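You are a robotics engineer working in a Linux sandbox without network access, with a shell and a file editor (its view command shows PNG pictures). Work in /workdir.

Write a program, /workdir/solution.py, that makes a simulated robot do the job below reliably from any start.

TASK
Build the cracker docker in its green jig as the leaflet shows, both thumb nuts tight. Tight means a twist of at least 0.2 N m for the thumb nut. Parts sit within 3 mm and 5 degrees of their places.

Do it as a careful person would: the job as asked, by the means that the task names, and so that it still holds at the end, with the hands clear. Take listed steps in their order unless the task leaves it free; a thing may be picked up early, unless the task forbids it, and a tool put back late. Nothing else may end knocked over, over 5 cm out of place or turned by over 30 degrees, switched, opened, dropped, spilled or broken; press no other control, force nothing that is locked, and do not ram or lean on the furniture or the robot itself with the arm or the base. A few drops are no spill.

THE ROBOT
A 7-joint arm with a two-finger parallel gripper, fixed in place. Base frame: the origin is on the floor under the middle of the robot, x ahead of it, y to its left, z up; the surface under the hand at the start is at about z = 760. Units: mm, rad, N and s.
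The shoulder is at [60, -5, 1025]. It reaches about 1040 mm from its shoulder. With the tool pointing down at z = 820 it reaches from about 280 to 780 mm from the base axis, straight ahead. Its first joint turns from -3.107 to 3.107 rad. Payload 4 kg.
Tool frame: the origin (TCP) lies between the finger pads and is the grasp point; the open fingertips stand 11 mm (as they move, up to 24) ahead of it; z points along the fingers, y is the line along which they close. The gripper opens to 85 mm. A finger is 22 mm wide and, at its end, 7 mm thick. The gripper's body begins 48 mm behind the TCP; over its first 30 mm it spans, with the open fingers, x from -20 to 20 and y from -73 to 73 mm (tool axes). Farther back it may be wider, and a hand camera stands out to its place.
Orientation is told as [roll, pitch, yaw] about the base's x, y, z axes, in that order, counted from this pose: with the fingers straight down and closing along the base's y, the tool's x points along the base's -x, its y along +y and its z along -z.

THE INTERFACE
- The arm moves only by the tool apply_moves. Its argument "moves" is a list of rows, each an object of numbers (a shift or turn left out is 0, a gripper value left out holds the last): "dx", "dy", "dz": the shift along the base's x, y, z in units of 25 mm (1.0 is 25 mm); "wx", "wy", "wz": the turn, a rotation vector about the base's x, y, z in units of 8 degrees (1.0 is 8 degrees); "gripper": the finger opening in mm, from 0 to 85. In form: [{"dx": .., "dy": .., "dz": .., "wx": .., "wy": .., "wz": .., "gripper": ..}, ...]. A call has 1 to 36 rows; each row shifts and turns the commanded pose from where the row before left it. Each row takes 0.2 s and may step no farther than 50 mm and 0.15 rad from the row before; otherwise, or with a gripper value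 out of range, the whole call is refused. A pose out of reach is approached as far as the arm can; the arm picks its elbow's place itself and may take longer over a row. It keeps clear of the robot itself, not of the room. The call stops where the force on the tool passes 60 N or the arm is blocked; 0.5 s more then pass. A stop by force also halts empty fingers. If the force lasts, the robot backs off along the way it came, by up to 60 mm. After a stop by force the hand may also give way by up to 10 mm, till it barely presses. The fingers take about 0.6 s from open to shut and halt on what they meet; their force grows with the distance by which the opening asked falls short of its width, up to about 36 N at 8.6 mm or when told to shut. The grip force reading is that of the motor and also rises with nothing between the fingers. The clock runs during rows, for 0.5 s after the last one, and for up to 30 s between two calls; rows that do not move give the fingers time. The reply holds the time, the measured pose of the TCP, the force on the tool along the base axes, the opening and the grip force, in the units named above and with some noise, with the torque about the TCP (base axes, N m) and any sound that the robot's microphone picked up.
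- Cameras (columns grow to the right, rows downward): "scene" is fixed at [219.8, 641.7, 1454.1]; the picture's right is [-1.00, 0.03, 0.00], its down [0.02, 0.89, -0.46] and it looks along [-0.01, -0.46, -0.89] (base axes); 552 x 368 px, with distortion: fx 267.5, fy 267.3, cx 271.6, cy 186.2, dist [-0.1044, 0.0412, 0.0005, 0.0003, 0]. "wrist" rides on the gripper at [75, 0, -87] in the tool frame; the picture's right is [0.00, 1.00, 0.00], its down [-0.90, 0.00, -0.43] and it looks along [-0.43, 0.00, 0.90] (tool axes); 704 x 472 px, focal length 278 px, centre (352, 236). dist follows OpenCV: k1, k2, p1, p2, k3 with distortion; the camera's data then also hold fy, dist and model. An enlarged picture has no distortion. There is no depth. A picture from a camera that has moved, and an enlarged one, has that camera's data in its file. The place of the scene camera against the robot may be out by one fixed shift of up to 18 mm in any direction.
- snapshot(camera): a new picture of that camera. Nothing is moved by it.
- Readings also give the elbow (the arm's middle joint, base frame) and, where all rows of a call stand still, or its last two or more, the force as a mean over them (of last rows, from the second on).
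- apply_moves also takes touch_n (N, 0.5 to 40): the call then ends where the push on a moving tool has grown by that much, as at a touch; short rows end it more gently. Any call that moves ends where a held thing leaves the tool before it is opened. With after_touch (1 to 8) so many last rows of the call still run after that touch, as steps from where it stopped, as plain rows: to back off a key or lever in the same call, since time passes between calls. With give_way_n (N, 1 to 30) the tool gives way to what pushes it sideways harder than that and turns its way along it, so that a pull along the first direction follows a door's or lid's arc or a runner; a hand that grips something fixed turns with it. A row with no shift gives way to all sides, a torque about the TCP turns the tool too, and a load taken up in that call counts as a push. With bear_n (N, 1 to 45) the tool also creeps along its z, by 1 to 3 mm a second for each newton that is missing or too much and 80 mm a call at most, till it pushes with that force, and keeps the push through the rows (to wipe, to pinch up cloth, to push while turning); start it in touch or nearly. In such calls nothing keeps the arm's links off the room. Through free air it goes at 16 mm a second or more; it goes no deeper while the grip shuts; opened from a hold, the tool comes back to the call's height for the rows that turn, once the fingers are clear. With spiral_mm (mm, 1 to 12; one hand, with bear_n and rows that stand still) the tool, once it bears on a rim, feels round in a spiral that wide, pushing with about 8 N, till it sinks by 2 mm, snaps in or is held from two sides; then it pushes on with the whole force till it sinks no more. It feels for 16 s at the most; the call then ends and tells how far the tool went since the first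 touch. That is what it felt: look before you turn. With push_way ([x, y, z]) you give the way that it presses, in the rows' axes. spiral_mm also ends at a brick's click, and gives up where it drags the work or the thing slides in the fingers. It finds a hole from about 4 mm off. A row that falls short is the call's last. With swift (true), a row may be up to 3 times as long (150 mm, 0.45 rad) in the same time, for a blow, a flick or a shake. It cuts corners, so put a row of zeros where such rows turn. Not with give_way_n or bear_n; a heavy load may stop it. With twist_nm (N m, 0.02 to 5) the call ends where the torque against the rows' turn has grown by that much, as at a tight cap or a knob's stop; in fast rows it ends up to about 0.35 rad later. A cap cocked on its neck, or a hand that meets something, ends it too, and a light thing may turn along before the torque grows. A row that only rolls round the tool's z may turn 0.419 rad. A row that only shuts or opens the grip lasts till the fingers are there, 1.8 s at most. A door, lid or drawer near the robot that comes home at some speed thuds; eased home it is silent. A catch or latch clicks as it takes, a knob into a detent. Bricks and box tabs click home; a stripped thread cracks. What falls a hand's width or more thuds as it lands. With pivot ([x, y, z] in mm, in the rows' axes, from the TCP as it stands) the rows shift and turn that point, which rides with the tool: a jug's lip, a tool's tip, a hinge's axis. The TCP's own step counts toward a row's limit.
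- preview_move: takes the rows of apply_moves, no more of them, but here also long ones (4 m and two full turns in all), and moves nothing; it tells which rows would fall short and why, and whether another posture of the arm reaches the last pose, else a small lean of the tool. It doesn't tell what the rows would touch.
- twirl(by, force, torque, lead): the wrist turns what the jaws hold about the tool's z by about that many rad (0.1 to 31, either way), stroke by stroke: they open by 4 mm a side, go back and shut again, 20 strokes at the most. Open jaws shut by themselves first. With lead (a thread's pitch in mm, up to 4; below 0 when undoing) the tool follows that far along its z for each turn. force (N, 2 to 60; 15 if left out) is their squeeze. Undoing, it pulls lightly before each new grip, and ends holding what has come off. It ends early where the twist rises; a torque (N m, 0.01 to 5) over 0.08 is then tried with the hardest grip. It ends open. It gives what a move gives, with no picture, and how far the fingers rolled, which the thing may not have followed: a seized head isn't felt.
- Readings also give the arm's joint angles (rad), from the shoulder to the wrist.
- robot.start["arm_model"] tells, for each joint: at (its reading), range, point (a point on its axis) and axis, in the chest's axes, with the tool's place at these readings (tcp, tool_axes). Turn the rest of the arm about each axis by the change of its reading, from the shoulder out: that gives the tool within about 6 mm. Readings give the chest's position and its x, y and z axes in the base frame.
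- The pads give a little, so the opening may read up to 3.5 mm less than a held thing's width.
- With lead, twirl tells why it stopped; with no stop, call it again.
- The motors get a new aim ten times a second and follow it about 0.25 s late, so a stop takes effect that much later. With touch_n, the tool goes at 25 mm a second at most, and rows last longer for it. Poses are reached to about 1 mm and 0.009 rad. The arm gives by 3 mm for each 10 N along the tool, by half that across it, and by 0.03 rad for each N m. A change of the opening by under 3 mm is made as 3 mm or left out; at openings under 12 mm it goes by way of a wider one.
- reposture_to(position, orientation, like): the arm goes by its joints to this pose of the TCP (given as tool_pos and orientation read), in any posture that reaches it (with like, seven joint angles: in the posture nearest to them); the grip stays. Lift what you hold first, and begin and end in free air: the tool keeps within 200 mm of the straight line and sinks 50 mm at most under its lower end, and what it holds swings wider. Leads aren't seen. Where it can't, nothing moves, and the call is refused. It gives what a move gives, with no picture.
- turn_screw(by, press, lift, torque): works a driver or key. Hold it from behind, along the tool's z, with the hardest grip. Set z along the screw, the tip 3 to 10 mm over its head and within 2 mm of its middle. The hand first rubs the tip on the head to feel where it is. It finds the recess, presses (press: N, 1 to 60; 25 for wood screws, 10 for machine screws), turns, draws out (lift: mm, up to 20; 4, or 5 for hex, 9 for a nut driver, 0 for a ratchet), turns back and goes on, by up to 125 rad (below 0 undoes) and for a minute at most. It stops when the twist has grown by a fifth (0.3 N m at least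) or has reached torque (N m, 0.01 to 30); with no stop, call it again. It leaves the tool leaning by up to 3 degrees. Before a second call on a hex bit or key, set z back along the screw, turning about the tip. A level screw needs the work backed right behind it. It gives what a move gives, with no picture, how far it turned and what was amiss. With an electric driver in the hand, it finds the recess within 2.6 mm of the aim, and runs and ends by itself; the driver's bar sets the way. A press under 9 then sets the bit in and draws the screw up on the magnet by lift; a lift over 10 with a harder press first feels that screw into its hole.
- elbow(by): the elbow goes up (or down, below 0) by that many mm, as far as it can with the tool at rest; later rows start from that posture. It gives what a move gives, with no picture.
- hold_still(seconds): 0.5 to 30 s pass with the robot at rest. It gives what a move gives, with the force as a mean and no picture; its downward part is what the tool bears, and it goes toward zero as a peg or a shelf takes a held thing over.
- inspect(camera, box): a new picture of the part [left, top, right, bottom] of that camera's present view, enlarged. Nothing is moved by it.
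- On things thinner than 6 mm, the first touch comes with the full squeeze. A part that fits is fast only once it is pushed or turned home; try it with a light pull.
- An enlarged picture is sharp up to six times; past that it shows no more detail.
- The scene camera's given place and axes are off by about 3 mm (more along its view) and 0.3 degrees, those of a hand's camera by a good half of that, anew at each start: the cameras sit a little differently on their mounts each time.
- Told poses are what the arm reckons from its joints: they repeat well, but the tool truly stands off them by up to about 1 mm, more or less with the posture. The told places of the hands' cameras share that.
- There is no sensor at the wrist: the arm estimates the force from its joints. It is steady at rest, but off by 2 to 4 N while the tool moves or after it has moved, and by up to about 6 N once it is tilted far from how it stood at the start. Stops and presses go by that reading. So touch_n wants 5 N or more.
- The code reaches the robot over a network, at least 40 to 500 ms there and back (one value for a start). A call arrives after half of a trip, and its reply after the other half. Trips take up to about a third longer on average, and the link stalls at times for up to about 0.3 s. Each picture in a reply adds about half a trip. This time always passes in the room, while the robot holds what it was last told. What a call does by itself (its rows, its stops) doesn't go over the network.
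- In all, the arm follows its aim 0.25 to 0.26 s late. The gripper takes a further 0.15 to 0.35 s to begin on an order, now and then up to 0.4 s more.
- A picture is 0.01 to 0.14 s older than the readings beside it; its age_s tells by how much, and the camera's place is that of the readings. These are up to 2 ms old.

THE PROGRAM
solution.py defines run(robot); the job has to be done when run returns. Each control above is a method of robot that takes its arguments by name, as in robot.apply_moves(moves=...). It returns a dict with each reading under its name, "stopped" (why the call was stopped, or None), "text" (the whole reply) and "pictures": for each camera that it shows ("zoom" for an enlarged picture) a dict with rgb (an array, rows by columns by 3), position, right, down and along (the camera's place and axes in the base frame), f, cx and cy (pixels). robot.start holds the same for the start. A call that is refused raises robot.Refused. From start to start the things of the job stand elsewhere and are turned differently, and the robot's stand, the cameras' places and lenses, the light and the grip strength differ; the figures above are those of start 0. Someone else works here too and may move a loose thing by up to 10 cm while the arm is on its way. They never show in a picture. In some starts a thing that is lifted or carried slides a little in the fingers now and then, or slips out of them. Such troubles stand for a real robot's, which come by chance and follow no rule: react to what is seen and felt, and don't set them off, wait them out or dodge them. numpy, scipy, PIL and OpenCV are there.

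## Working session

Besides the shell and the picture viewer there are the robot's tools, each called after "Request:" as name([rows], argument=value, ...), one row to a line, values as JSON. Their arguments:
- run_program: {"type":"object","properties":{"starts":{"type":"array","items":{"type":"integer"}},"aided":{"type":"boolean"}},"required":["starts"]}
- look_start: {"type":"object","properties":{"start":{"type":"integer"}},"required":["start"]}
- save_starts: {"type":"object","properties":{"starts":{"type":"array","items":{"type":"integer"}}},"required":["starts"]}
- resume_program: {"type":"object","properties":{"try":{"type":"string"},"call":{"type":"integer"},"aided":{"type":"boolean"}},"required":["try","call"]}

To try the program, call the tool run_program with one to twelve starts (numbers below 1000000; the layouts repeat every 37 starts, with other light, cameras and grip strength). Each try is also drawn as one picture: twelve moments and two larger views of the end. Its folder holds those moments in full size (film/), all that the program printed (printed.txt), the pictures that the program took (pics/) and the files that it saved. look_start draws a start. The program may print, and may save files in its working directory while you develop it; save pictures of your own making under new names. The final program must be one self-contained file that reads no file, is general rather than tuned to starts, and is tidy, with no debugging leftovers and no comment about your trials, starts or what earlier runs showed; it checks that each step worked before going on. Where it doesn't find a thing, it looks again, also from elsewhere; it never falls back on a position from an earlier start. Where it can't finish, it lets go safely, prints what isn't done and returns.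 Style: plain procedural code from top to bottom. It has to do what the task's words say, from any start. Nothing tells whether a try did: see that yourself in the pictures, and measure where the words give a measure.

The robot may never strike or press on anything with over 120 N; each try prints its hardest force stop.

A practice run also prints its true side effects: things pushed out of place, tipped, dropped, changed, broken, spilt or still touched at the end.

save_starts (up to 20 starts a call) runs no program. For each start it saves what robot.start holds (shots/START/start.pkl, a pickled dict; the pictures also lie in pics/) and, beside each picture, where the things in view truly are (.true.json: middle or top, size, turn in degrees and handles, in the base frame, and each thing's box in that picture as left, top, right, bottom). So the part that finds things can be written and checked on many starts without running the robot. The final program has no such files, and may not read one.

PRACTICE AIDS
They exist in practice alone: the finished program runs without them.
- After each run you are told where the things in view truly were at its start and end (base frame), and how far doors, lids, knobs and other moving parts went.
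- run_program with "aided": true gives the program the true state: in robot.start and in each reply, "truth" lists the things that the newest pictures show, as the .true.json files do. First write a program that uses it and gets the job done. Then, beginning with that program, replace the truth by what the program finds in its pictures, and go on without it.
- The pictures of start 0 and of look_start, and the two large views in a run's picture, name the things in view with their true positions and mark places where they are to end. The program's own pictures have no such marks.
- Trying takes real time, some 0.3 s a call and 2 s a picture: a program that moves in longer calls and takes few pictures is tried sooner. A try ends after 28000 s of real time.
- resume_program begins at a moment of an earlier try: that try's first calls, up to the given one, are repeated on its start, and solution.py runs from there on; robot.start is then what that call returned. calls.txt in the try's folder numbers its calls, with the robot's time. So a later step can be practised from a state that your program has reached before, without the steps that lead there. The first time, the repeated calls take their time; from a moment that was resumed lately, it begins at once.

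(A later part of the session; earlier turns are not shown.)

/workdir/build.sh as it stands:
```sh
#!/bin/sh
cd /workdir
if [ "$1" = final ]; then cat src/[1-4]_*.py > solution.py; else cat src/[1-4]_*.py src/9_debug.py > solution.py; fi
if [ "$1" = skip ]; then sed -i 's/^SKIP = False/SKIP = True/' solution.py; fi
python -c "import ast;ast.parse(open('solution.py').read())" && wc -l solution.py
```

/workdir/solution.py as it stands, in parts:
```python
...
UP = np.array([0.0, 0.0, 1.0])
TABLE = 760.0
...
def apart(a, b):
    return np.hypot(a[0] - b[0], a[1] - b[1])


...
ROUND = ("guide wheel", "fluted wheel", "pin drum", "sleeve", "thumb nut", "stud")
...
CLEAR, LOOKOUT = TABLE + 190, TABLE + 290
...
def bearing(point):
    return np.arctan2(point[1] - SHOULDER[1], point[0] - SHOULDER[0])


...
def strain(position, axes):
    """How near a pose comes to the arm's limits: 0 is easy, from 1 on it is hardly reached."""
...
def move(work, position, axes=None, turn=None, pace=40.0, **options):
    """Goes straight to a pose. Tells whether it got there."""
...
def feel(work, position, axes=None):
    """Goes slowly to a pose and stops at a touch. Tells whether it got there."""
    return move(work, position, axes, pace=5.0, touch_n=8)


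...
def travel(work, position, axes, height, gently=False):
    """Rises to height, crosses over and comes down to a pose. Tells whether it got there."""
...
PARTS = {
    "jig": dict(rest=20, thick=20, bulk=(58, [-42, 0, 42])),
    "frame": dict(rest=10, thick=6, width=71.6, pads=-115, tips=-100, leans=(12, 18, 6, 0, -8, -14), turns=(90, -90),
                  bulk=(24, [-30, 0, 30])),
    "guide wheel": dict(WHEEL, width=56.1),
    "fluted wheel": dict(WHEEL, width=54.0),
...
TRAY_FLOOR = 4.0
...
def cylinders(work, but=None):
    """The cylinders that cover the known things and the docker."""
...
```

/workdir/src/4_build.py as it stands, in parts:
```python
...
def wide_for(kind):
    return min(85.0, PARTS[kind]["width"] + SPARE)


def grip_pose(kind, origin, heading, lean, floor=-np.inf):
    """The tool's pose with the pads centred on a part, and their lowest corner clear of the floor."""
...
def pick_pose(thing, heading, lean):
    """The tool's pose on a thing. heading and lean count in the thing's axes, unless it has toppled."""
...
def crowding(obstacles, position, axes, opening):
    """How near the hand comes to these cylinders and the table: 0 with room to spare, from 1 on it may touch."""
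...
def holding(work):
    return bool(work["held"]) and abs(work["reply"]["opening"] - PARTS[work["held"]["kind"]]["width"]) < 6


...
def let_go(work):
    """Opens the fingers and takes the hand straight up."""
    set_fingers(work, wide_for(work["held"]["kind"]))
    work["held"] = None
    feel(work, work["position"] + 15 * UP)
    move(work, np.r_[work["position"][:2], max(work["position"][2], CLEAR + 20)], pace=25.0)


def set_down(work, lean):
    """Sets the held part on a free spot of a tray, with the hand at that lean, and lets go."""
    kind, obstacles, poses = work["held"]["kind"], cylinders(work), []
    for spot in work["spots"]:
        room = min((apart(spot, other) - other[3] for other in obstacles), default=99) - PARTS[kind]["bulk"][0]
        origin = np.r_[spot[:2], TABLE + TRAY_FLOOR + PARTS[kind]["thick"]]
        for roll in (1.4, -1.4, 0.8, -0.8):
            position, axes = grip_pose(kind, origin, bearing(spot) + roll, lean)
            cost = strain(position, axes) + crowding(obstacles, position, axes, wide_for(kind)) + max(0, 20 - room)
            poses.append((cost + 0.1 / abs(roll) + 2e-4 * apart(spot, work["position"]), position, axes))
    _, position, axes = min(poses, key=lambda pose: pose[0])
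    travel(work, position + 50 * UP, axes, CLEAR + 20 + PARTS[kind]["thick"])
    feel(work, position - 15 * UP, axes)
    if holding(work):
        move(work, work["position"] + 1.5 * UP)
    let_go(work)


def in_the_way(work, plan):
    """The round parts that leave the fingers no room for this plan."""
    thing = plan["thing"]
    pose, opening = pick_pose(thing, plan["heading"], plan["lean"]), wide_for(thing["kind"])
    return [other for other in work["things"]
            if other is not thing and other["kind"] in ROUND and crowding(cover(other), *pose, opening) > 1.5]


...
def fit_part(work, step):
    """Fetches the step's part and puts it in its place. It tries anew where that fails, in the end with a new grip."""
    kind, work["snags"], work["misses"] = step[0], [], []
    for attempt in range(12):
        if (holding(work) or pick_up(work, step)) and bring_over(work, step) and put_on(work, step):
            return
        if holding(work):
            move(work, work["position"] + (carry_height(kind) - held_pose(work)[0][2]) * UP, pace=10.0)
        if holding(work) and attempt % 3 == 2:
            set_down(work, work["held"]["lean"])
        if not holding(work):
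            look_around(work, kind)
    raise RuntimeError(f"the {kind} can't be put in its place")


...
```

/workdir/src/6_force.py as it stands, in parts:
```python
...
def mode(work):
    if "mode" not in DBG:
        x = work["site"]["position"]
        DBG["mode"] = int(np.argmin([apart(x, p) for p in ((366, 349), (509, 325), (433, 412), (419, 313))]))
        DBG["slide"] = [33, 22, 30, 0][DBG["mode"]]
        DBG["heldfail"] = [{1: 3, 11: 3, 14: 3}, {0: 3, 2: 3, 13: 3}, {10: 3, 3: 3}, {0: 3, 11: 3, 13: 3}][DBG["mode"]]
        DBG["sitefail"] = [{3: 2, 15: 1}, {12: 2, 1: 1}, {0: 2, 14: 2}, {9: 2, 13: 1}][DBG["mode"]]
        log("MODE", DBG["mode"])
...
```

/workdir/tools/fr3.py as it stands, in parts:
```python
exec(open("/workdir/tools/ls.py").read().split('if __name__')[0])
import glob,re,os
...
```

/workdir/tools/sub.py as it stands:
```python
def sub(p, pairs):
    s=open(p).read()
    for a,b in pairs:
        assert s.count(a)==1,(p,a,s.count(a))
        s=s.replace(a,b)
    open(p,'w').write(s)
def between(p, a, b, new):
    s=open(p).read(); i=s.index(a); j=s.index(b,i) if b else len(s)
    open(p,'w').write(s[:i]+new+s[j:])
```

View /workdir/view/a.png

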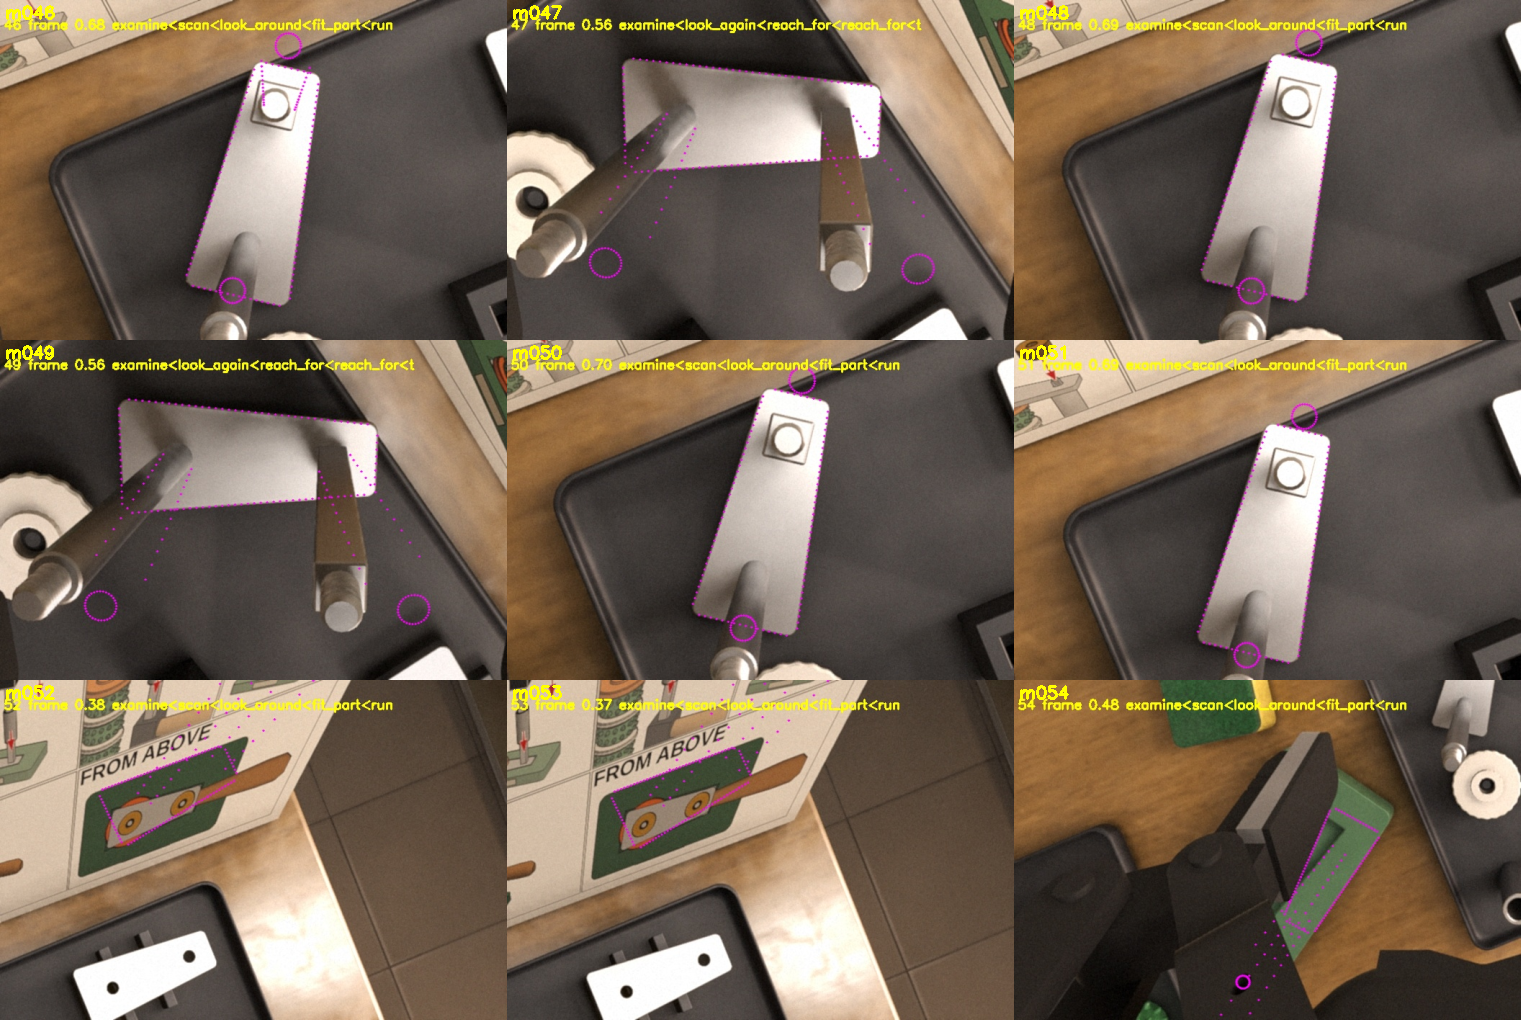

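```bash
cd /workdir; python - <<'EOF'
import sys; sys.path.insert(0,"/workdir/tools")
from sub import *
between("/workdir/src/4_build.py","def set_down","def in_the_way",'''def free_spot(work, kind, lean):
    """The tool's pose, at that lean, that stands a round part on a free spot of a tray."""
    obstacles, poses = cylinders(work), []
    for spot in work["spots"]:
        room = min((apart(spot, other) - other[3] for other in obstacles), default=99) - PARTS[kind]["bulk"][0]
        origin = np.r_[spot[:2], TABLE + TRAY_FLOOR + PARTS[kind]["thick"]]
        for roll in (1.4, -1.4, 0.8, -0.8):
            position, axes = grip_pose(kind, origin, bearing(spot) + roll, lean)
            cost = strain(position, axes) + crowding(obstacles, position, axes, wide_for(kind)) + max(0, 20 - room)
            poses.append((cost + 0.1 / abs(roll) + 2e-4 * apart(spot, work["position"]), position, axes))
    return min(poses, key=lambda pose: pose[0])[1:]


def set_down(work, lean):
    """Sets the held part down, with the hand at that lean, and lets go. A long part goes back where it lay."""
    held, kind = work["held"], work["held"]["kind"]
    position, axes = free_spot(work, kind, lean) if kind in ROUND else pick_pose(held["thing"], held["heading"], lean)
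    travel(work, position + 50 * UP, axes, CLEAR + 20 + PARTS[kind]["thick"])
    feel(work, position - 15 * UP, axes)
    if holding(work):
        move(work, work["position"] + 1.5 * UP)
    let_go(work)


''')
sub("/workdir/src/4_build.py",[('''It tries anew where that fails, in the end with a new grip."""''','''Where that fails it tries anew, also with a new grip."""''')])
EOF
sed -i 's/\[33, 22, 30, 0\]/[33, 22, 30, 25]/' src/6_force.py; ./build.sh skip && cat src/6_force.py >> solution.py; awk 'length>120' src/[1-4]_*.py
```

```text
1328 solution.py
```

Request:
run_program(starts=[134,125], aided=true)

```text
start 134: the program ran to its end; ended at 982 s after 508 calls; force stops 0; side effects: none; picture: runs/038_start134/film.png
truly, at the start (base frame, mm): docker jig middle [419.0, 313.0, 770.0], turned 168.0 degrees; docker frame middle [618.0, 234.0, 839.0], turned -45.0 degrees; guide wheel middle [70.0, 543.0, 778.0], turned -44.0 degrees; pin drum middle [129.0, 486.0, 774.0], turned -44.0 degrees; fluted wheel middle [188.0, 429.0, 778.0], turned -44.0 degrees; pin drum middle [246.0, 371.0, 774.0], turned -44.0 degrees; fluted wheel middle [202.0, 560.0, 778.0], turned -44.0 degrees; pin drum middle [143.0, 618.0, 774.0], turned -44.0 degrees; fluted wheel middle [542.0, 189.0, 778.0], turned -45.0 degrees; pin drum middle [260.0, 503.0, 774.0], turned -44.0 degrees; guide wheel middle [319.0, 446.0, 778.0], turned -44.0 degrees; spacer sleeve middle [479.0, 139.0, 789.0], turned -45.0 degrees; spacer sleeve middle [525.0, 94.0, 789.0], turned -45.0 degrees; docker handle middle [647.0, 84.0, 779.0], turned -45.0 degrees; cheek plate middle [731.0, 120.0, 776.0], turned -45.0 degrees; thumb nut middle [578.0, 41.0, 771.0],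 turned -45.0 degrees
truly, at the end (base frame, mm): docker jig middle [419.0, 313.0, 770.0], turned 168.0 degrees; docker frame middle [422.0, 313.0, 849.0], turned 168.0 degrees; guide wheel middle [449.0, 308.0, 785.0], turned 74.0 degrees; pin drum middle [448.0, 307.0, 859.0], turned 61.0 degrees; fluted wheel middle [448.0, 307.0, 874.0], turned 109.0 degrees; pin drum middle [448.0, 307.0, 889.0], turned 100.0 degrees; fluted wheel middle [448.0, 307.0, 814.0], turned 88.0 degrees; pin drum middle [448.0, 307.0, 800.0], turned -21.0 degrees; fluted wheel middle [448.0, 307.0, 844.0], turned 61.0 degrees; pin drum middle [449.0, 308.0, 829.0], turned 75.0 degrees; guide wheel middle [448.0, 308.0, 904.0], turned 103.0 degrees; spacer sleeve middle [389.0, 320.0, 886.0], turned 104.0 degrees; spacer sleeve middle [390.0, 320.0, 805.0], turned 108.0 degrees; docker handle middle [338.0, 332.0, 843.0], turned 168.0 degrees; cheek plate middle [422.0, 313.0, 914.0], turned 168.0 degrees; thumb nut middle [390.0, 320.0, 931.0], turned -139.0 degrees
The docker is built and both thumb nuts are tight.

start 125: the program ran to its end; ended at 917 s after 510 calls; force stops 0; side effects: none; picture: runs/038_start125/film.png
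truly, at the start (base frame, mm): docker jig middle [509.0, 325.0, 770.0], turned 33.0 degrees; docker frame middle [724.0, 269.0, 839.0], turned -45.0 degrees; guide wheel middle [205.0, 602.0, 778.0], turned -43.0 degrees; pin drum middle [265.0, 546.0, 774.0], turned -43.0 degrees; fluted wheel middle [325.0, 489.0, 778.0], turned -43.0 degrees; pin drum middle [384.0, 433.0, 774.0], turned -43.0 degrees; fluted wheel middle [336.0, 621.0, 778.0], turned -43.0 degrees; pin drum middle [277.0, 677.0, 774.0], turned -43.0 degrees; fluted wheel middle [648.0, 224.0, 778.0], turned -45.0 degrees; pin drum middle [396.0, 565.0, 774.0], turned -43.0 degrees; guide wheel middle [456.0, 509.0, 778.0], turned -43.0 degrees; spacer sleeve middle [585.0, 175.0, 789.0], turned -45.0 degrees; spacer sleeve middle [631.0, 129.0, 789.0], turned -45.0 degrees; docker handle middle [753.0, 120.0, 779.0], turned -45.0 degrees; cheek plate middle [837.0, 156.0, 776.0], turned -45.0 degrees; thumb nut middle [684.0, 76.0, 771.0], turned -45.0 degrees
truly, at the end (base frame, mm): docker jig middle [509.0, 325.0, 770.0], turned 33.0 degrees; docker frame middle [506.0, 323.0, 849.0], turned 33.0 degrees; guide wheel middle [483.0, 308.0, 904.0], turned -66.0 degrees; pin drum middle [483.0, 308.0, 859.0], turned 1.0 degrees; fluted wheel middle [483.0, 309.0, 874.0], turned -52.0 degrees; pin drum middle [483.0, 308.0, 889.0], turned -44.0 degrees; fluted wheel middle [483.0, 308.0, 814.0], turned -93.0 degrees; pin drum middle [483.0, 309.0, 800.0], turned -39.0 degrees; fluted wheel middle [483.0, 309.0, 844.0], turned -112.0 degrees; pin drum middle [483.0, 308.0, 829.0], turned -50.0 degrees; guide wheel middle [483.0, 309.0, 785.0], turned -146.0 degrees; spacer sleeve middle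 [533.0, 341.0, 805.0], turned -47.0 degrees; spacer sleeve middle [534.0, 342.0, 886.0], turned -25.0 degrees; docker handle middle [578.0, 370.0, 843.0], turned 33.0 degrees; cheek plate middle [505.0, 323.0, 914.0], turned 33.0 degrees; thumb nut middle [533.0, 342.0, 931.0], turned -148.0 degrees
The docker is built and both thumb nuts are tight.
```

```bash
cd /workdir; ./build.sh final; awk 'length>120' solution.py; grep -n -i "debug\|start [0-9]\|trial\|truth\|open(\|log(\|DBG" solution.py; md5sum solution.py; cp solution.py src_v2/final_b.py
```

```text
1256 solution.py
4ec53ca7cb99018cdb29fe4cf0868dca  solution.py
```

Request:
run_program(starts=[137,138,139,141,143,166,148,151,153,155,156,157])

```text
start 137: the program ran to its end; ended at 1427 s after 487 calls; force stops 0; side effects: none; picture: runs/039_start137/film.png
truly, at the start (base frame, mm): docker jig middle [500.0, 391.0, 770.0], turned 155.0 degrees; docker frame middle [689.0, 304.0, 839.0], turned -45.0 degrees; guide wheel middle [129.0, 633.0, 778.0], turned -40.0 degrees; pin drum middle [192.0, 581.0, 774.0], turned -40.0 degrees; fluted wheel middle [255.0, 528.0, 778.0], turned -40.0 degrees; pin drum middle [317.0, 475.0, 774.0], turned -40.0 degrees; fluted wheel middle [259.0, 660.0, 778.0], turned -40.0 degrees; pin drum middle [196.0, 713.0, 774.0], turned -40.0 degrees; fluted wheel middle [613.0, 260.0, 778.0], turned -45.0 degrees; pin drum middle [322.0, 607.0, 774.0], turned -40.0 degrees; guide wheel middle [384.0, 555.0, 778.0], turned -40.0 degrees; spacer sleeve middle [549.0, 210.0, 789.0], turned -45.0 degrees; spacer sleeve middle [595.0, 164.0, 789.0], turned -45.0 degrees; docker handle middle [718.0, 155.0, 779.0], turned -45.0 degrees; cheek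 plate middle [802.0, 191.0, 776.0], turned -45.0 degrees; thumb nut middle [648.0, 111.0, 771.0], turned -45.0 degrees
truly, at the end (base frame, mm): docker jig middle [500.0, 391.0, 770.0], turned 155.0 degrees; docker frame middle [503.0, 390.0, 849.0], turned 155.0 degrees; guide wheel middle [528.0, 378.0, 904.0], turned 51.0 degrees; pin drum middle [528.0, 378.0, 829.0], turned 57.0 degrees; fluted wheel middle [528.0, 378.0, 874.0], turned -14.0 degrees; pin drum middle [528.0, 378.0, 859.0], turned 73.0 degrees; fluted wheel middle [527.0, 378.0, 814.0], turned 41.0 degrees; fluted wheel middle [528.0, 378.0, 844.0], turned 25.0 degrees; guide wheel middle [527.0, 378.0, 785.0], turned 73.0 degrees; spacer sleeve middle [474.0, 403.0, 805.0], turned -104.0 degrees; spacer sleeve middle [473.0, 404.0, 885.0], turned -93.0 degrees; docker handle middle [425.0, 426.0, 843.0], turned 154.0 degrees; cheek plate middle [503.0, 390.0, 914.0], turned 154.0 degrees; thumb nut middle [527.0, 378.0, 924.0], turned 92.0 degrees; thumb nut middle [473.0, 404.0, 924.0], turned 101.0 degrees; sponge middle [608.0, 488.0, 776.0]
The docker is built and both thumb nuts are tight.

start 138: the program ran to its end; ended at 1348 s after 474 calls; force stops 0; side effects: none; picture: runs/039_start138/film.png
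truly, at the start (base frame, mm): docker jig middle [421.0, 310.0, 770.0], turned 140.0 degrees; docker frame middle [618.0, 233.0, 839.0], turned -45.0 degrees; guide wheel middle [54.0, 589.0, 778.0], turned -46.0 degrees; pin drum middle [111.0, 530.0, 774.0], turned -46.0 degrees; fluted wheel middle [168.0, 471.0, 778.0], turned -46.0 degrees; pin drum middle [225.0, 412.0, 774.0], turned -46.0 degrees; fluted wheel middle [186.0, 602.0, 778.0], turned -46.0 degrees; pin drum middle [129.0, 661.0, 774.0], turned -46.0 degrees; fluted wheel middle [542.0, 189.0, 778.0], turned -45.0 degrees; pin drum middle [243.0, 543.0, 774.0], turned -46.0 degrees; guide wheel middle [300.0, 484.0, 778.0], turned -46.0 degrees; spacer sleeve middle [479.0, 139.0, 789.0], turned -45.0 degrees; spacer sleeve middle [525.0, 93.0, 789.0], turned -45.0 degrees; docker handle middle [647.0, 84.0, 779.0], turned -45.0 degrees; cheek plate middle [731.0, 120.0, 776.0], turned -45.0 degrees; thumb nut middle [578.0, 40.0, 771.0], turned -45.0 degrees
truly, at the end (base frame, mm): docker jig middle [421.0, 310.0, 770.0], turned 140.0 degrees; docker frame middle [424.0, 308.0, 849.0], turned 139.0 degrees; guide wheel middle [445.0, 290.0, 785.0], turned 43.0 degrees; pin drum middle [445.0, 290.0, 859.0], turned -30.0 degrees; fluted wheel middle [445.0, 290.0, 874.0], turned 58.0 degrees; fluted wheel middle [444.0, 290.0, 814.0], turned 61.0 degrees; fluted wheel middle [445.0, 290.0, 844.0], turned 33.0 degrees; pin drum middle [445.0, 290.0, 829.0], turned -17.0 degrees; guide wheel middle [445.0, 290.0, 904.0], turned 69.0 degrees; spacer sleeve middle [399.0, 329.0, 885.0], turned -109.0 degrees; spacer sleeve middle [400.0, 329.0, 805.0], turned -101.0 degrees; docker handle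 middle [359.0, 363.0, 843.0], turned 139.0 degrees; cheek plate middle [425.0, 307.0, 914.0], turned 139.0 degrees; thumb nut middle [445.0, 290.0, 924.0], turned 91.0 degrees; thumb nut middle [399.0, 329.0, 924.0], turned 102.0 degrees; sponge middle [537.0, 417.0, 776.0]
The docker is built and both thumb nuts are tight.

start 139: the program ran to its end; ended at 1328 s after 482 calls; force stops 0; side effects: none; picture: runs/039_start139/film.png
truly, at the start (base frame, mm): docker jig middle [502.0, 417.0, 770.0], turned -45.0 degrees; docker frame middle [688.0, 311.0, 839.0], turned -46.0 degrees; guide wheel middle [108.0, 660.0, 778.0], turned -44.0 degrees; pin drum middle [167.0, 603.0, 774.0], turned -44.0 degrees; fluted wheel middle [225.0, 545.0, 778.0], turned -44.0 degrees; pin drum middle [284.0, 488.0, 774.0], turned -44.0 degrees; fluted wheel middle [239.0, 677.0, 778.0], turned -44.0 degrees; pin drum middle [181.0, 734.0, 774.0], turned -44.0 degrees; fluted wheel middle [612.0, 267.0, 778.0], turned -46.0 degrees; pin drum middle [298.0, 620.0, 774.0], turned -44.0 degrees; guide wheel middle [357.0, 562.0, 778.0], turned -44.0 degrees; spacer sleeve middle [547.0, 219.0, 789.0], turned -46.0 degrees; spacer sleeve middle [593.0, 172.0, 789.0], turned -46.0 degrees; docker handle middle [715.0, 161.0, 779.0], turned -46.0 degrees; cheek plate middle [799.0, 196.0, 776.0], turned -46.0 degrees; thumb nut middle [645.0, 118.0, 771.0], turned -46.0 degrees
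truly, at the end (base frame, mm): docker jig middle [502.0, 417.0, 770.0], turned -45.0 degrees; docker frame middle [500.0, 420.0, 849.0], turned -46.0 degrees; guide wheel middle [481.0, 439.0, 785.0], turned -153.0 degrees; fluted wheel middle [481.0, 438.0, 874.0], turned 156.0 degrees; pin drum middle [481.0, 438.0, 859.0], turned 167.0 degrees; fluted wheel middle [481.0, 438.0, 814.0], turned -146.0 degrees; fluted wheel middle [481.0, 439.0, 844.0], turned -157.0 degrees; guide wheel middle [481.0, 439.0, 904.0], turned -112.0 degrees; spacer sleeve middle [522.0, 395.0, 805.0], turned -131.0 degrees; spacer sleeve middle [523.0, 396.0, 885.0], turned -112.0 degrees; docker handle middle [559.0, 358.0, 843.0], turned -46.0 degrees; cheek plate middle [500.0, 419.0, 914.0], turned -46.0 degrees; thumb nut middle [481.0, 439.0, 924.0], turned 92.0 degrees; thumb nut middle [523.0, 396.0, 924.0], turned 105.0 degrees; sponge middle [608.0, 488.0, 776.0]; teaspoon middle [460.0, 738.0, 795.0], turned 81.0 degrees
The docker is built and both thumb nuts are tight.

start 141: the program ran to its end; ended at 1483 s after 466 calls; force stops 0; side effects: none; picture: runs/039_start141/film.png
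truly, at the start (base frame, mm): docker jig middle [496.0, 362.0, 770.0], turned 62.0 degrees; docker frame middle [724.0, 269.0, 839.0], turned -45.0 degrees; guide wheel middle [156.0, 646.0, 778.0], turned -43.0 degrees; pin drum middle [216.0, 589.0, 774.0], turned -43.0 degrees; fluted wheel middle [276.0, 533.0, 778.0], turned -43.0 degrees; pin drum middle [336.0, 477.0, 774.0], turned -43.0 degrees; fluted wheel middle [287.0, 665.0, 778.0], turned -43.0 degrees; pin drum middle [228.0, 721.0, 774.0], turned -43.0 degrees; fluted wheel middle [648.0, 224.0, 778.0], turned -45.0 degrees; pin drum middle [347.0, 609.0, 774.0], turned -43.0 degrees; guide wheel middle [407.0, 553.0, 778.0], turned -43.0 degrees; spacer sleeve middle [585.0, 175.0, 789.0], turned -45.0 degrees; spacer sleeve middle [631.0, 129.0, 789.0], turned -45.0 degrees; docker handle middle [753.0, 120.0, 779.0], turned -45.0 degrees; cheek plate middle [837.0, 156.0, 776.0], turned -45.0 degrees; thumb nut middle [684.0, 76.0, 771.0], turned -45.0 degrees
truly, at the end (base frame, mm): docker jig middle [496.0, 362.0, 770.0], turned 62.0 degrees; docker frame middle [494.0, 359.0, 849.0], turned 61.0 degrees; guide wheel middle [481.0, 335.0, 904.0], turned -24.0 degrees; pin drum middle [481.0, 335.0, 859.0], turned -16.0 degrees; fluted wheel middle [481.0, 336.0, 874.0], turned -10.0 degrees; fluted wheel middle [481.0, 336.0, 814.0], turned -12.0 degrees; fluted wheel middle [481.0, 336.0, 844.0], turned -45.0 degrees; pin drum middle [481.0, 336.0, 829.0], turned -67.0 degrees; guide wheel middle [481.0, 335.0, 785.0], turned -65.0 degrees; spacer sleeve middle [511.0, 387.0, 805.0], turned -9.0 degrees; spacer sleeve middle [510.0, 388.0, 886.0], turned 1.0 degrees; docker handle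 middle [536.0, 435.0, 843.0], turned 61.0 degrees; cheek plate middle [494.0, 359.0, 914.0], turned 61.0 degrees; thumb nut middle [510.0, 388.0, 924.0], turned 90.0 degrees; thumb nut middle [481.0, 336.0, 924.0], turned 94.0 degrees; sponge middle [643.0, 453.0, 776.0]
The docker is built and both thumb nuts are tight.

start 143: the program ran to its end; ended at 1603 s after 503 calls; force stops 0; side effects: none; picture: runs/039_start143/film.png
truly, at the start (base frame, mm): docker jig middle [439.0, 429.0, 770.0], turned -144.0 degrees; docker frame middle [618.0, 375.0, 839.0], turned -45.0 degrees; guide wheel middle [106.0, 690.0, 778.0], turned -43.0 degrees; pin drum middle [166.0, 634.0, 774.0], turned -43.0 degrees; fluted wheel middle [226.0, 578.0, 778.0], turned -43.0 degrees; pin drum middle [286.0, 522.0, 774.0], turned -43.0 degrees; fluted wheel middle [237.0, 710.0, 778.0], turned -43.0 degrees; pin drum middle [177.0, 766.0, 774.0], turned -43.0 degrees; fluted wheel middle [542.0, 330.0, 778.0], turned -45.0 degrees; pin drum middle [297.0, 654.0, 774.0], turned -43.0 degrees; guide wheel middle [357.0, 599.0, 778.0], turned -43.0 degrees; spacer sleeve middle [479.0, 281.0, 789.0], turned -45.0 degrees; spacer sleeve middle [525.0, 235.0, 789.0], turned -45.0 degrees; docker handle middle [647.0, 226.0, 779.0], turned -45.0 degrees; cheek plate middle [731.0, 262.0, 776.0], turned -45.0 degrees; thumb nut middle [578.0, 182.0, 771.0], turned -45.0 degrees
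truly, at the end (base frame, mm): docker jig middle [439.0, 429.0, 770.0], turned -144.0 degrees; docker frame middle [441.0, 431.0, 849.0], turned -145.0 degrees; guide wheel middle [463.0, 447.0, 785.0], turned 62.0 degrees; pin drum middle [463.0, 446.0, 859.0], turned 57.0 degrees; fluted wheel middle [463.0, 447.0, 844.0], turned 79.0 degrees; pin drum middle [463.0, 447.0, 889.0], turned 85.0 degrees; fluted wheel middle [463.0, 447.0, 814.0], turned 37.0 degrees; pin drum middle [463.0, 447.0, 800.0], turned 32.0 degrees; fluted wheel middle [463.0, 447.0, 874.0], turned 117.0 degrees; pin drum middle [463.0, 447.0, 829.0], turned 48.0 degrees; guide wheel middle [463.0, 447.0, 904.0], turned 29.0 degrees; spacer sleeve middle [414.0, 412.0, 885.0], turned -40.0 degrees; spacer sleeve middle [415.0, 412.0, 805.0], turned -36.0 degrees; docker handle middle [371.0, 381.0, 843.0], turned -145.0 degrees; cheek plate middle [441.0, 431.0, 914.0], turned -145.0 degrees; thumb nut middle [414.0, 412.0, 924.0], turned 79.0 degrees
The docker is built and both thumb nuts are tight.

start 166: the program ran to its end; ended at 352 s after 338 calls; force stops 0; side effects: none; picture: runs/039_start166/film.png
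truly, at the start (base frame, mm): docker jig middle [366.0, 349.0, 770.0], turned -47.0 degrees; docker frame middle [591.0, 266.0, 839.0], turned -45.0 degrees; guide wheel middle [37.0, 628.0, 778.0], turned -47.0 degrees; pin drum middle [93.0, 568.0, 774.0], turned -47.0 degrees; fluted wheel middle [148.0, 508.0, 778.0], turned -47.0 degrees; pin drum middle [204.0, 447.0, 774.0], turned -47.0 degrees; fluted wheel middle [169.0, 639.0, 778.0], turned -47.0 degrees; pin drum middle [114.0, 699.0, 774.0], turned -47.0 degrees; fluted wheel middle [515.0, 221.0, 778.0], turned -45.0 degrees; pin drum middle [225.0, 578.0, 774.0], turned -47.0 degrees; guide wheel middle [280.0, 518.0, 778.0], turned -47.0 degrees; spacer sleeve middle [452.0, 172.0, 789.0], turned -45.0 degrees; spacer sleeve middle [498.0, 126.0, 789.0], turned -45.0 degrees; docker handle middle [620.0, 117.0, 779.0], turned -45.0 degrees; cheek plate middle [704.0, 153.0, 776.0], turned -45.0 degrees; thumb nut middle [551.0, 73.0, 771.0], turned -45.0 degrees
truly, at the end (base frame, mm): docker jig middle [366.0, 349.0, 770.0], turned -47.0 degrees; docker frame middle [431.0, 399.0, 794.0], turned -55.0 degrees; guide wheel middle [37.0, 628.0, 778.0], turned -47.0 degrees; pin drum middle [93.0, 568.0, 774.0], turned -47.0 degrees; fluted wheel middle [148.0, 508.0, 778.0], turned -47.0 degrees; pin drum middle [204.0, 447.0, 774.0], turned -47.0 degrees; fluted wheel middle [169.0, 639.0, 778.0], turned -47.0 degrees; pin drum middle [114.0, 699.0, 774.0], turned -47.0 degrees; fluted wheel middle [515.0, 221.0, 778.0], turned -45.0 degrees; pin drum middle [225.0, 578.0, 774.0], turned -47.0 degrees; guide wheel middle [280.0, 518.0, 778.0], turned -47.0 degrees; spacer sleeve middle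 [452.0, 172.0, 789.0], turned -45.0 degrees; spacer sleeve middle [498.0, 126.0, 789.0], turned -45.0 degrees; docker handle middle [620.0, 117.0, 779.0], turned -45.0 degrees; cheek plate middle [704.0, 153.0, 776.0], turned -45.0 degrees; thumb nut middle [551.0, 73.0, 771.0], turned -45.0 degrees
Not finished: no frame is to be seen. Parts not fitted: ['frame', 'guide wheel', 'pin drum', 'fluted wheel', 'pin drum', 'fluted wheel', 'pin drum', 'fluted wheel', 'pin drum', 'guide wheel', 'sleeve', 'handle', 'sleeve', 'cheek plate', 'thumb nut', 'thumb nut']

start 148: the program ran to its end; ended at 1397 s after 483 calls; force stops 0; side effects: none; picture: runs/039_start148/film.png
truly, at the start (base frame, mm): docker jig middle [467.0, 382.0, 770.0], turned -45.0 degrees; docker frame middle [653.0, 269.0, 839.0], turned -45.0 degrees; guide wheel middle [87.0, 618.0, 778.0], turned -45.0 degrees; pin drum middle [144.0, 560.0, 774.0], turned -45.0 degrees; fluted wheel middle [202.0, 502.0, 778.0], turned -45.0 degrees; pin drum middle [260.0, 444.0, 774.0], turned -45.0 degrees; fluted wheel middle [218.0, 634.0, 778.0], turned -45.0 degrees; pin drum middle [160.0, 692.0, 774.0], turned -45.0 degrees; fluted wheel middle [578.0, 224.0, 778.0], turned -45.0 degrees; pin drum middle [276.0, 575.0, 774.0], turned -45.0 degrees; guide wheel middle [334.0, 517.0, 778.0], turned -45.0 degrees; spacer sleeve middle [514.0, 175.0, 789.0], turned -45.0 degrees; spacer sleeve middle [560.0, 129.0, 789.0], turned -45.0 degrees; docker handle middle [682.0, 120.0, 779.0], turned -45.0 degrees; cheek plate middle [766.0, 156.0, 776.0], turned -45.0 degrees; thumb nut middle [613.0, 76.0, 771.0], turned -45.0 degrees
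truly, at the end (base frame, mm): docker jig middle [467.0, 382.0, 770.0], turned -45.0 degrees; docker frame middle [465.0, 384.0, 849.0], turned -45.0 degrees; guide wheel middle [445.0, 403.0, 785.0], turned -139.0 degrees; pin drum middle [445.0, 404.0, 859.0], turned 148.0 degrees; fluted wheel middle [445.0, 403.0, 874.0], turned -123.0 degrees; pin drum middle [445.0, 403.0, 889.0], turned -115.0 degrees; fluted wheel middle [445.0, 403.0, 814.0], turned -126.0 degrees; pin drum middle [445.0, 403.0, 800.0], turned 171.0 degrees; fluted wheel middle [445.0, 403.0, 844.0], turned -153.0 degrees; pin drum middle [445.0, 403.0, 829.0], turned -119.0 degrees; guide wheel middle [445.0, 403.0, 904.0], turned -110.0 degrees; spacer sleeve middle [488.0, 361.0, 885.0], turned -112.0 degrees; spacer sleeve middle [487.0, 361.0, 805.0], turned -113.0 degrees; docker handle middle [525.0, 324.0, 843.0], turned -45.0 degrees; cheek plate middle [464.0, 385.0, 914.0], turned -45.0 degrees; thumb nut middle [488.0, 361.0, 924.0], turned 89.0 degrees
The docker is built and both thumb nuts are tight.

start 151: the program ran to its end; ended at 1372 s after 483 calls; force stops 0; side effects: none; picture: runs/039_start151/film.png
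truly, at the start (base frame, mm): docker jig middle [381.0, 271.0, 770.0], turned 73.0 degrees; docker frame middle [583.0, 198.0, 839.0], turned -45.0 degrees; guide wheel middle [55.0, 517.0, 778.0], turned -46.0 degrees; pin drum middle [113.0, 458.0, 774.0], turned -46.0 degrees; fluted wheel middle [170.0, 400.0, 778.0], turned -46.0 degrees; pin drum middle [228.0, 341.0, 774.0], turned -46.0 degrees; fluted wheel middle [187.0, 531.0, 778.0], turned -46.0 degrees; pin drum middle [130.0, 589.0, 774.0], turned -46.0 degrees; fluted wheel middle [507.0, 154.0, 778.0], turned -45.0 degrees; pin drum middle [245.0, 472.0, 774.0], turned -46.0 degrees; guide wheel middle [302.0, 414.0, 778.0], turned -46.0 degrees; spacer sleeve middle [443.0, 104.0, 789.0], turned -45.0 degrees; spacer sleeve middle [489.0, 58.0, 789.0], turned -45.0 degrees; docker handle middle [612.0, 49.0, 779.0], turned -45.0 degrees; cheek plate middle [696.0, 85.0, 776.0], turned -45.0 degrees; thumb nut middle [542.0, 5.0, 771.0], turned -45.0 degrees
truly, at the end (base frame, mm): docker jig middle [381.0, 271.0, 770.0], turned 73.0 degrees; docker frame middle [380.0, 268.0, 849.0], turned 72.0 degrees; guide wheel middle [372.0, 242.0, 785.0], turned 16.0 degrees; pin drum middle [372.0, 242.0, 859.0], turned -58.0 degrees; fluted wheel middle [372.0, 242.0, 874.0], turned -68.0 degrees; pin drum middle [372.0, 242.0, 889.0], turned 63.0 degrees; fluted wheel middle [372.0, 242.0, 814.0], turned 35.0 degrees; pin drum middle [372.0, 242.0, 800.0], turned 29.0 degrees; fluted wheel middle [372.0, 242.0, 844.0], turned 7.0 degrees; pin drum middle [372.0, 242.0, 829.0], turned -49.0 degrees; guide wheel middle [372.0, 242.0, 904.0], turned 46.0 degrees; spacer sleeve middle [390.0, 299.0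, 886.0], turned 8.0 degrees; spacer sleeve middle [390.0, 299.0, 805.0], turned 21.0 degrees; docker handle middle [407.0, 350.0, 843.0], turned 72.0 degrees; cheek plate middle [381.0, 268.0, 914.0], turned 72.0 degrees; thumb nut middle [372.0, 242.0, 924.0], turned 101.0 degrees
The docker is built and both thumb nuts are tight.

start 153: the program ran to its end; ended at 1379 s after 511 calls; force stops 0; side effects: none; picture: runs/039_start153/film.png
truly, at the start (base frame, mm): docker jig middle [650.0, 90.0, 770.0], turned -90.0 degrees; docker frame middle [703.0, -145.0, 839.0], turned -89.0 degrees; guide wheel middle [532.0, 526.0, 778.0], turned -89.0 degrees; pin drum middle [533.0, 444.0, 774.0], turned -89.0 degrees; fluted wheel middle [534.0, 362.0, 778.0], turned -89.0 degrees; pin drum middle [536.0, 280.0, 774.0], turned -89.0 degrees; fluted wheel middle [637.0, 445.0, 778.0], turned -89.0 degrees; pin drum middle [636.0, 527.0, 774.0], turned -89.0 degrees; fluted wheel middle [617.0, -125.0, 778.0], turned -89.0 degrees; pin drum middle [638.0, 363.0, 774.0], turned -89.0 degrees; guide wheel middle [640.0, 281.0, 778.0], turned -89.0 degrees; spacer sleeve middle [537.0, -116.0, 789.0], turned -89.0 degrees; spacer sleeve middle [538.0, -181.0, 789.0], turned -89.0 degrees; docker handle middle [620.0, -273.0, 779.0], turned -89.0 degrees; cheek plate middle [705.0, -305.0, 776.0], turned -89.0 degrees; thumb nut middle [540.0, -256.0, 771.0], turned -89.0 degrees
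truly, at the end (base frame, mm): docker jig middle [650.0, 90.0, 770.0], turned -90.0 degrees; docker frame middle [650.0, 93.0, 849.0], turned -91.0 degrees; guide wheel middle [650.0, 120.0, 785.0], turned 113.0 degrees; pin drum middle [650.0, 120.0, 859.0], turned 177.0 degrees; fluted wheel middle [650.0, 120.0, 844.0], turned -178.0 degrees; pin drum middle [650.0, 120.0, 889.0], turned -170.0 degrees; fluted wheel middle [650.0, 119.0, 814.0], turned 142.0 degrees; pin drum middle [650.0, 119.0, 800.0], turned 136.0 degrees; fluted wheel middle [650.0, 120.0, 874.0], turned 154.0 degrees; pin drum middle [650.0, 120.0, 829.0], turned 167.0 degrees; guide wheel middle [650.0, 120.0, 904.0], turned -164.0 degrees; spacer sleeve middle [650.0, 60.0, 885.0], turned 16.0 degrees; spacer sleeve middle [649.0, 60.0, 805.0], turned 14.0 degrees; docker handle middle [649.0, 7.0, 843.0], turned -91.0 degrees; cheek plate middle [650.0, 93.0, 914.0], turned -91.0 degrees; thumb nut middle [650.0, 60.0, 924.0], turned 46.0 degrees
The docker is built and both thumb nuts are tight.

start 155: the program ran to its end; ended at 1453 s after 502 calls; force stops 0; side effects: none; picture: runs/039_start155/film.png
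truly, at the start (base frame, mm): docker jig middle [305.0, 426.0, 770.0], turned -57.0 degrees; docker frame middle [512.0, 339.0, 839.0], turned -45.0 degrees; guide wheel middle [-40.0, 665.0, 778.0], turned -39.0 degrees; pin drum middle [24.0, 614.0, 774.0], turned -39.0 degrees; fluted wheel middle [88.0, 563.0, 778.0], turned -39.0 degrees; pin drum middle [152.0, 512.0, 774.0], turned -39.0 degrees; fluted wheel middle [89.0, 696.0, 778.0], turned -39.0 degrees; pin drum middle [25.0, 747.0, 774.0], turned -39.0 degrees; fluted wheel middle [436.0, 295.0, 778.0], turned -45.0 degrees; pin drum middle [153.0, 644.0, 774.0], turned -39.0 degrees; guide wheel middle [217.0, 593.0, 778.0], turned -39.0 degrees; spacer sleeve middle [373.0, 245.0, 789.0], turned -45.0 degrees; spacer sleeve middle [419.0, 199.0, 789.0], turned -45.0 degrees; docker handle middle [541.0, 190.0, 779.0], turned -45.0 degrees; cheek plate middle [625.0, 226.0, 776.0], turned -45.0 degrees; thumb nut middle [472.0, 146.0, 771.0], turned -45.0 degrees
truly, at the end (base frame, mm): docker jig middle [305.0, 426.0, 770.0], turned -57.0 degrees; docker frame middle [304.0, 428.0, 849.0], turned -57.0 degrees; guide wheel middle [289.0, 451.0, 785.0], turned -171.0 degrees; fluted wheel middle [289.0, 451.0, 844.0], turned -143.0 degrees; pin drum middle [289.0, 451.0, 859.0], turned -132.0 degrees; fluted wheel middle [289.0, 451.0, 814.0], turned -164.0 degrees; fluted wheel middle [289.0, 451.0, 874.0], turned 139.0 degrees; guide wheel middle [289.0, 451.0, 904.0], turned -131.0 degrees; docker handle middle [350.0, 356.0, 843.0], turned -57.0 degrees; cheek plate middle [303.0, 428.0, 914.0], turned -58.0 degrees; thumb nut middle [321.0, 401.0, 924.0], turned 103.0 degrees; thumb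 nut middle [289.0, 451.0, 924.0], turned 108.0 degrees; sponge middle [431.0, 523.0, 776.0]; wheel tray middle [89.0, 629.0, 769.0], turned -39.0 degrees; docker tray middle [509.0, 226.0, 769.0], turned -45.0 degrees; teaspoon middle [283.0, 773.0, 795.0], turned 81.0 degrees
The docker is built and both thumb nuts are tight.

start 156: the program ran to its end; ended at 1392 s after 485 calls; force stops 0; side effects: none; picture: runs/039_start156/film.png
truly, at the start (base frame, mm): docker jig middle [431.0, 417.0, 770.0], turned -45.0 degrees; docker frame middle [618.0, 304.0, 839.0], turned -45.0 degrees; guide wheel middle [50.0, 688.0, 778.0], turned -51.0 degrees; pin drum middle [101.0, 624.0, 774.0], turned -51.0 degrees; fluted wheel middle [153.0, 560.0, 778.0], turned -51.0 degrees; pin drum middle [204.0, 496.0, 774.0], turned -51.0 degrees; fluted wheel middle [182.0, 689.0, 778.0], turned -51.0 degrees; pin drum middle [131.0, 753.0, 774.0], turned -51.0 degrees; fluted wheel middle [542.0, 260.0, 778.0], turned -45.0 degrees; pin drum middle [234.0, 625.0, 774.0], turned -51.0 degrees; guide wheel middle [285.0, 561.0, 778.0], turned -51.0 degrees; spacer sleeve middle [479.0, 210.0, 789.0], turned -45.0 degrees; spacer sleeve middle [525.0, 164.0, 789.0], turned -45.0 degrees; docker handle middle [647.0, 155.0, 779.0], turned -45.0 degrees; cheek plate middle [731.0, 191.0, 776.0], turned -45.0 degrees; thumb nut middle [578.0, 111.0, 771.0], turned -45.0 degrees
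truly, at the end (base frame, mm): docker jig middle [431.0, 417.0, 770.0], turned -45.0 degrees; docker frame middle [429.0, 420.0, 849.0], turned -46.0 degrees; guide wheel middle [410.0, 439.0, 785.0], turned 151.0 degrees; pin drum middle [409.0, 439.0, 859.0], turned -138.0 degrees; fluted wheel middle [409.0, 439.0, 844.0], turned -138.0 degrees; pin drum middle [410.0, 439.0, 889.0], turned -129.0 degrees; fluted wheel middle [409.0, 439.0, 814.0], turned 163.0 degrees; pin drum middle [409.0, 439.0, 800.0], turned 176.0 degrees; fluted wheel middle [410.0, 439.0, 874.0], turned -157.0 degrees; pin drum middle [409.0, 439.0, 829.0], turned -131.0 degrees; guide wheel middle [410.0, 439.0, 904.0], turned -125.0 degrees; spacer sleeve middle [451.0, 397.0, 805.0], turned 58.0 degrees; spacer sleeve middle [452.0, 396.0, 885.0], turned 67.0 degrees; docker handle middle [489.0, 358.0, 843.0], turned -46.0 degrees; cheek plate middle [429.0, 420.0, 914.0], turned -46.0 degrees; thumb nut middle [410.0, 439.0, 924.0], turned 92.0 degrees
The docker is built and both thumb nuts are tight.

start 157: the program ran to its end; ended at 1444 s after 465 calls; force stops 0; side effects: none; picture: runs/039_start157/film.png
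truly, at the start (base frame, mm): docker jig middle [502.0, 417.0, 770.0], turned -45.0 degrees; docker frame middle [687.0, 312.0, 839.0], turned -47.0 degrees; guide wheel middle [119.0, 637.0, 778.0], turned -44.0 degrees; pin drum middle [178.0, 581.0, 774.0], turned -44.0 degrees; fluted wheel middle [238.0, 524.0, 778.0], turned -44.0 degrees; pin drum middle [297.0, 468.0, 774.0], turned -44.0 degrees; fluted wheel middle [250.0, 656.0, 778.0], turned -44.0 degrees; pin drum middle [191.0, 713.0, 774.0], turned -44.0 degrees; fluted wheel middle [609.0, 270.0, 778.0], turned -47.0 degrees; pin drum middle [309.0, 600.0, 774.0], turned -44.0 degrees; guide wheel middle [369.0, 543.0, 778.0], turned -44.0 degrees; spacer sleeve middle [544.0, 223.0, 789.0], turned -47.0 degrees; spacer sleeve middle [588.0, 176.0, 789.0], turned -47.0 degrees; docker handle middle [710.0, 162.0, 779.0], turned -47.0 degrees; cheek plate middle [795.0, 195.0, 776.0], turned -47.0 degrees; thumb nut middle [639.0, 121.0, 771.0], turned -47.0 degrees
truly, at the end (base frame, mm): docker jig middle [502.0, 417.0, 770.0], turned -45.0 degrees; docker frame middle [500.0, 420.0, 849.0], turned -46.0 degrees; guide wheel middle [481.0, 439.0, 785.0], turned 144.0 degrees; pin drum middle [481.0, 439.0, 859.0], turned -127.0 degrees; fluted wheel middle [481.0, 439.0, 874.0], turned -119.0 degrees; pin drum middle [481.0, 439.0, 889.0], turned -116.0 degrees; fluted wheel middle [481.0, 439.0, 814.0], turned -144.0 degrees; pin drum middle [481.0, 439.0, 800.0], turned -153.0 degrees; fluted wheel middle [480.0, 439.0, 844.0], turned -159.0 degrees; pin drum middle [481.0, 439.0, 829.0], turned -118.0 degrees; guide wheel middle [481.0, 439.0, 904.0], turned -117.0 degrees; spacer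 sleeve middle [522.0, 396.0, 805.0], turned -118.0 degrees; spacer sleeve middle [523.0, 396.0, 885.0], turned -113.0 degrees; docker handle middle [560.0, 358.0, 843.0], turned -46.0 degrees; cheek plate middle [499.0, 420.0, 914.0], turned -46.0 degrees; thumb nut middle [523.0, 396.0, 924.0], turned 86.0 degrees
The docker is built and both thumb nuts are tight.
```

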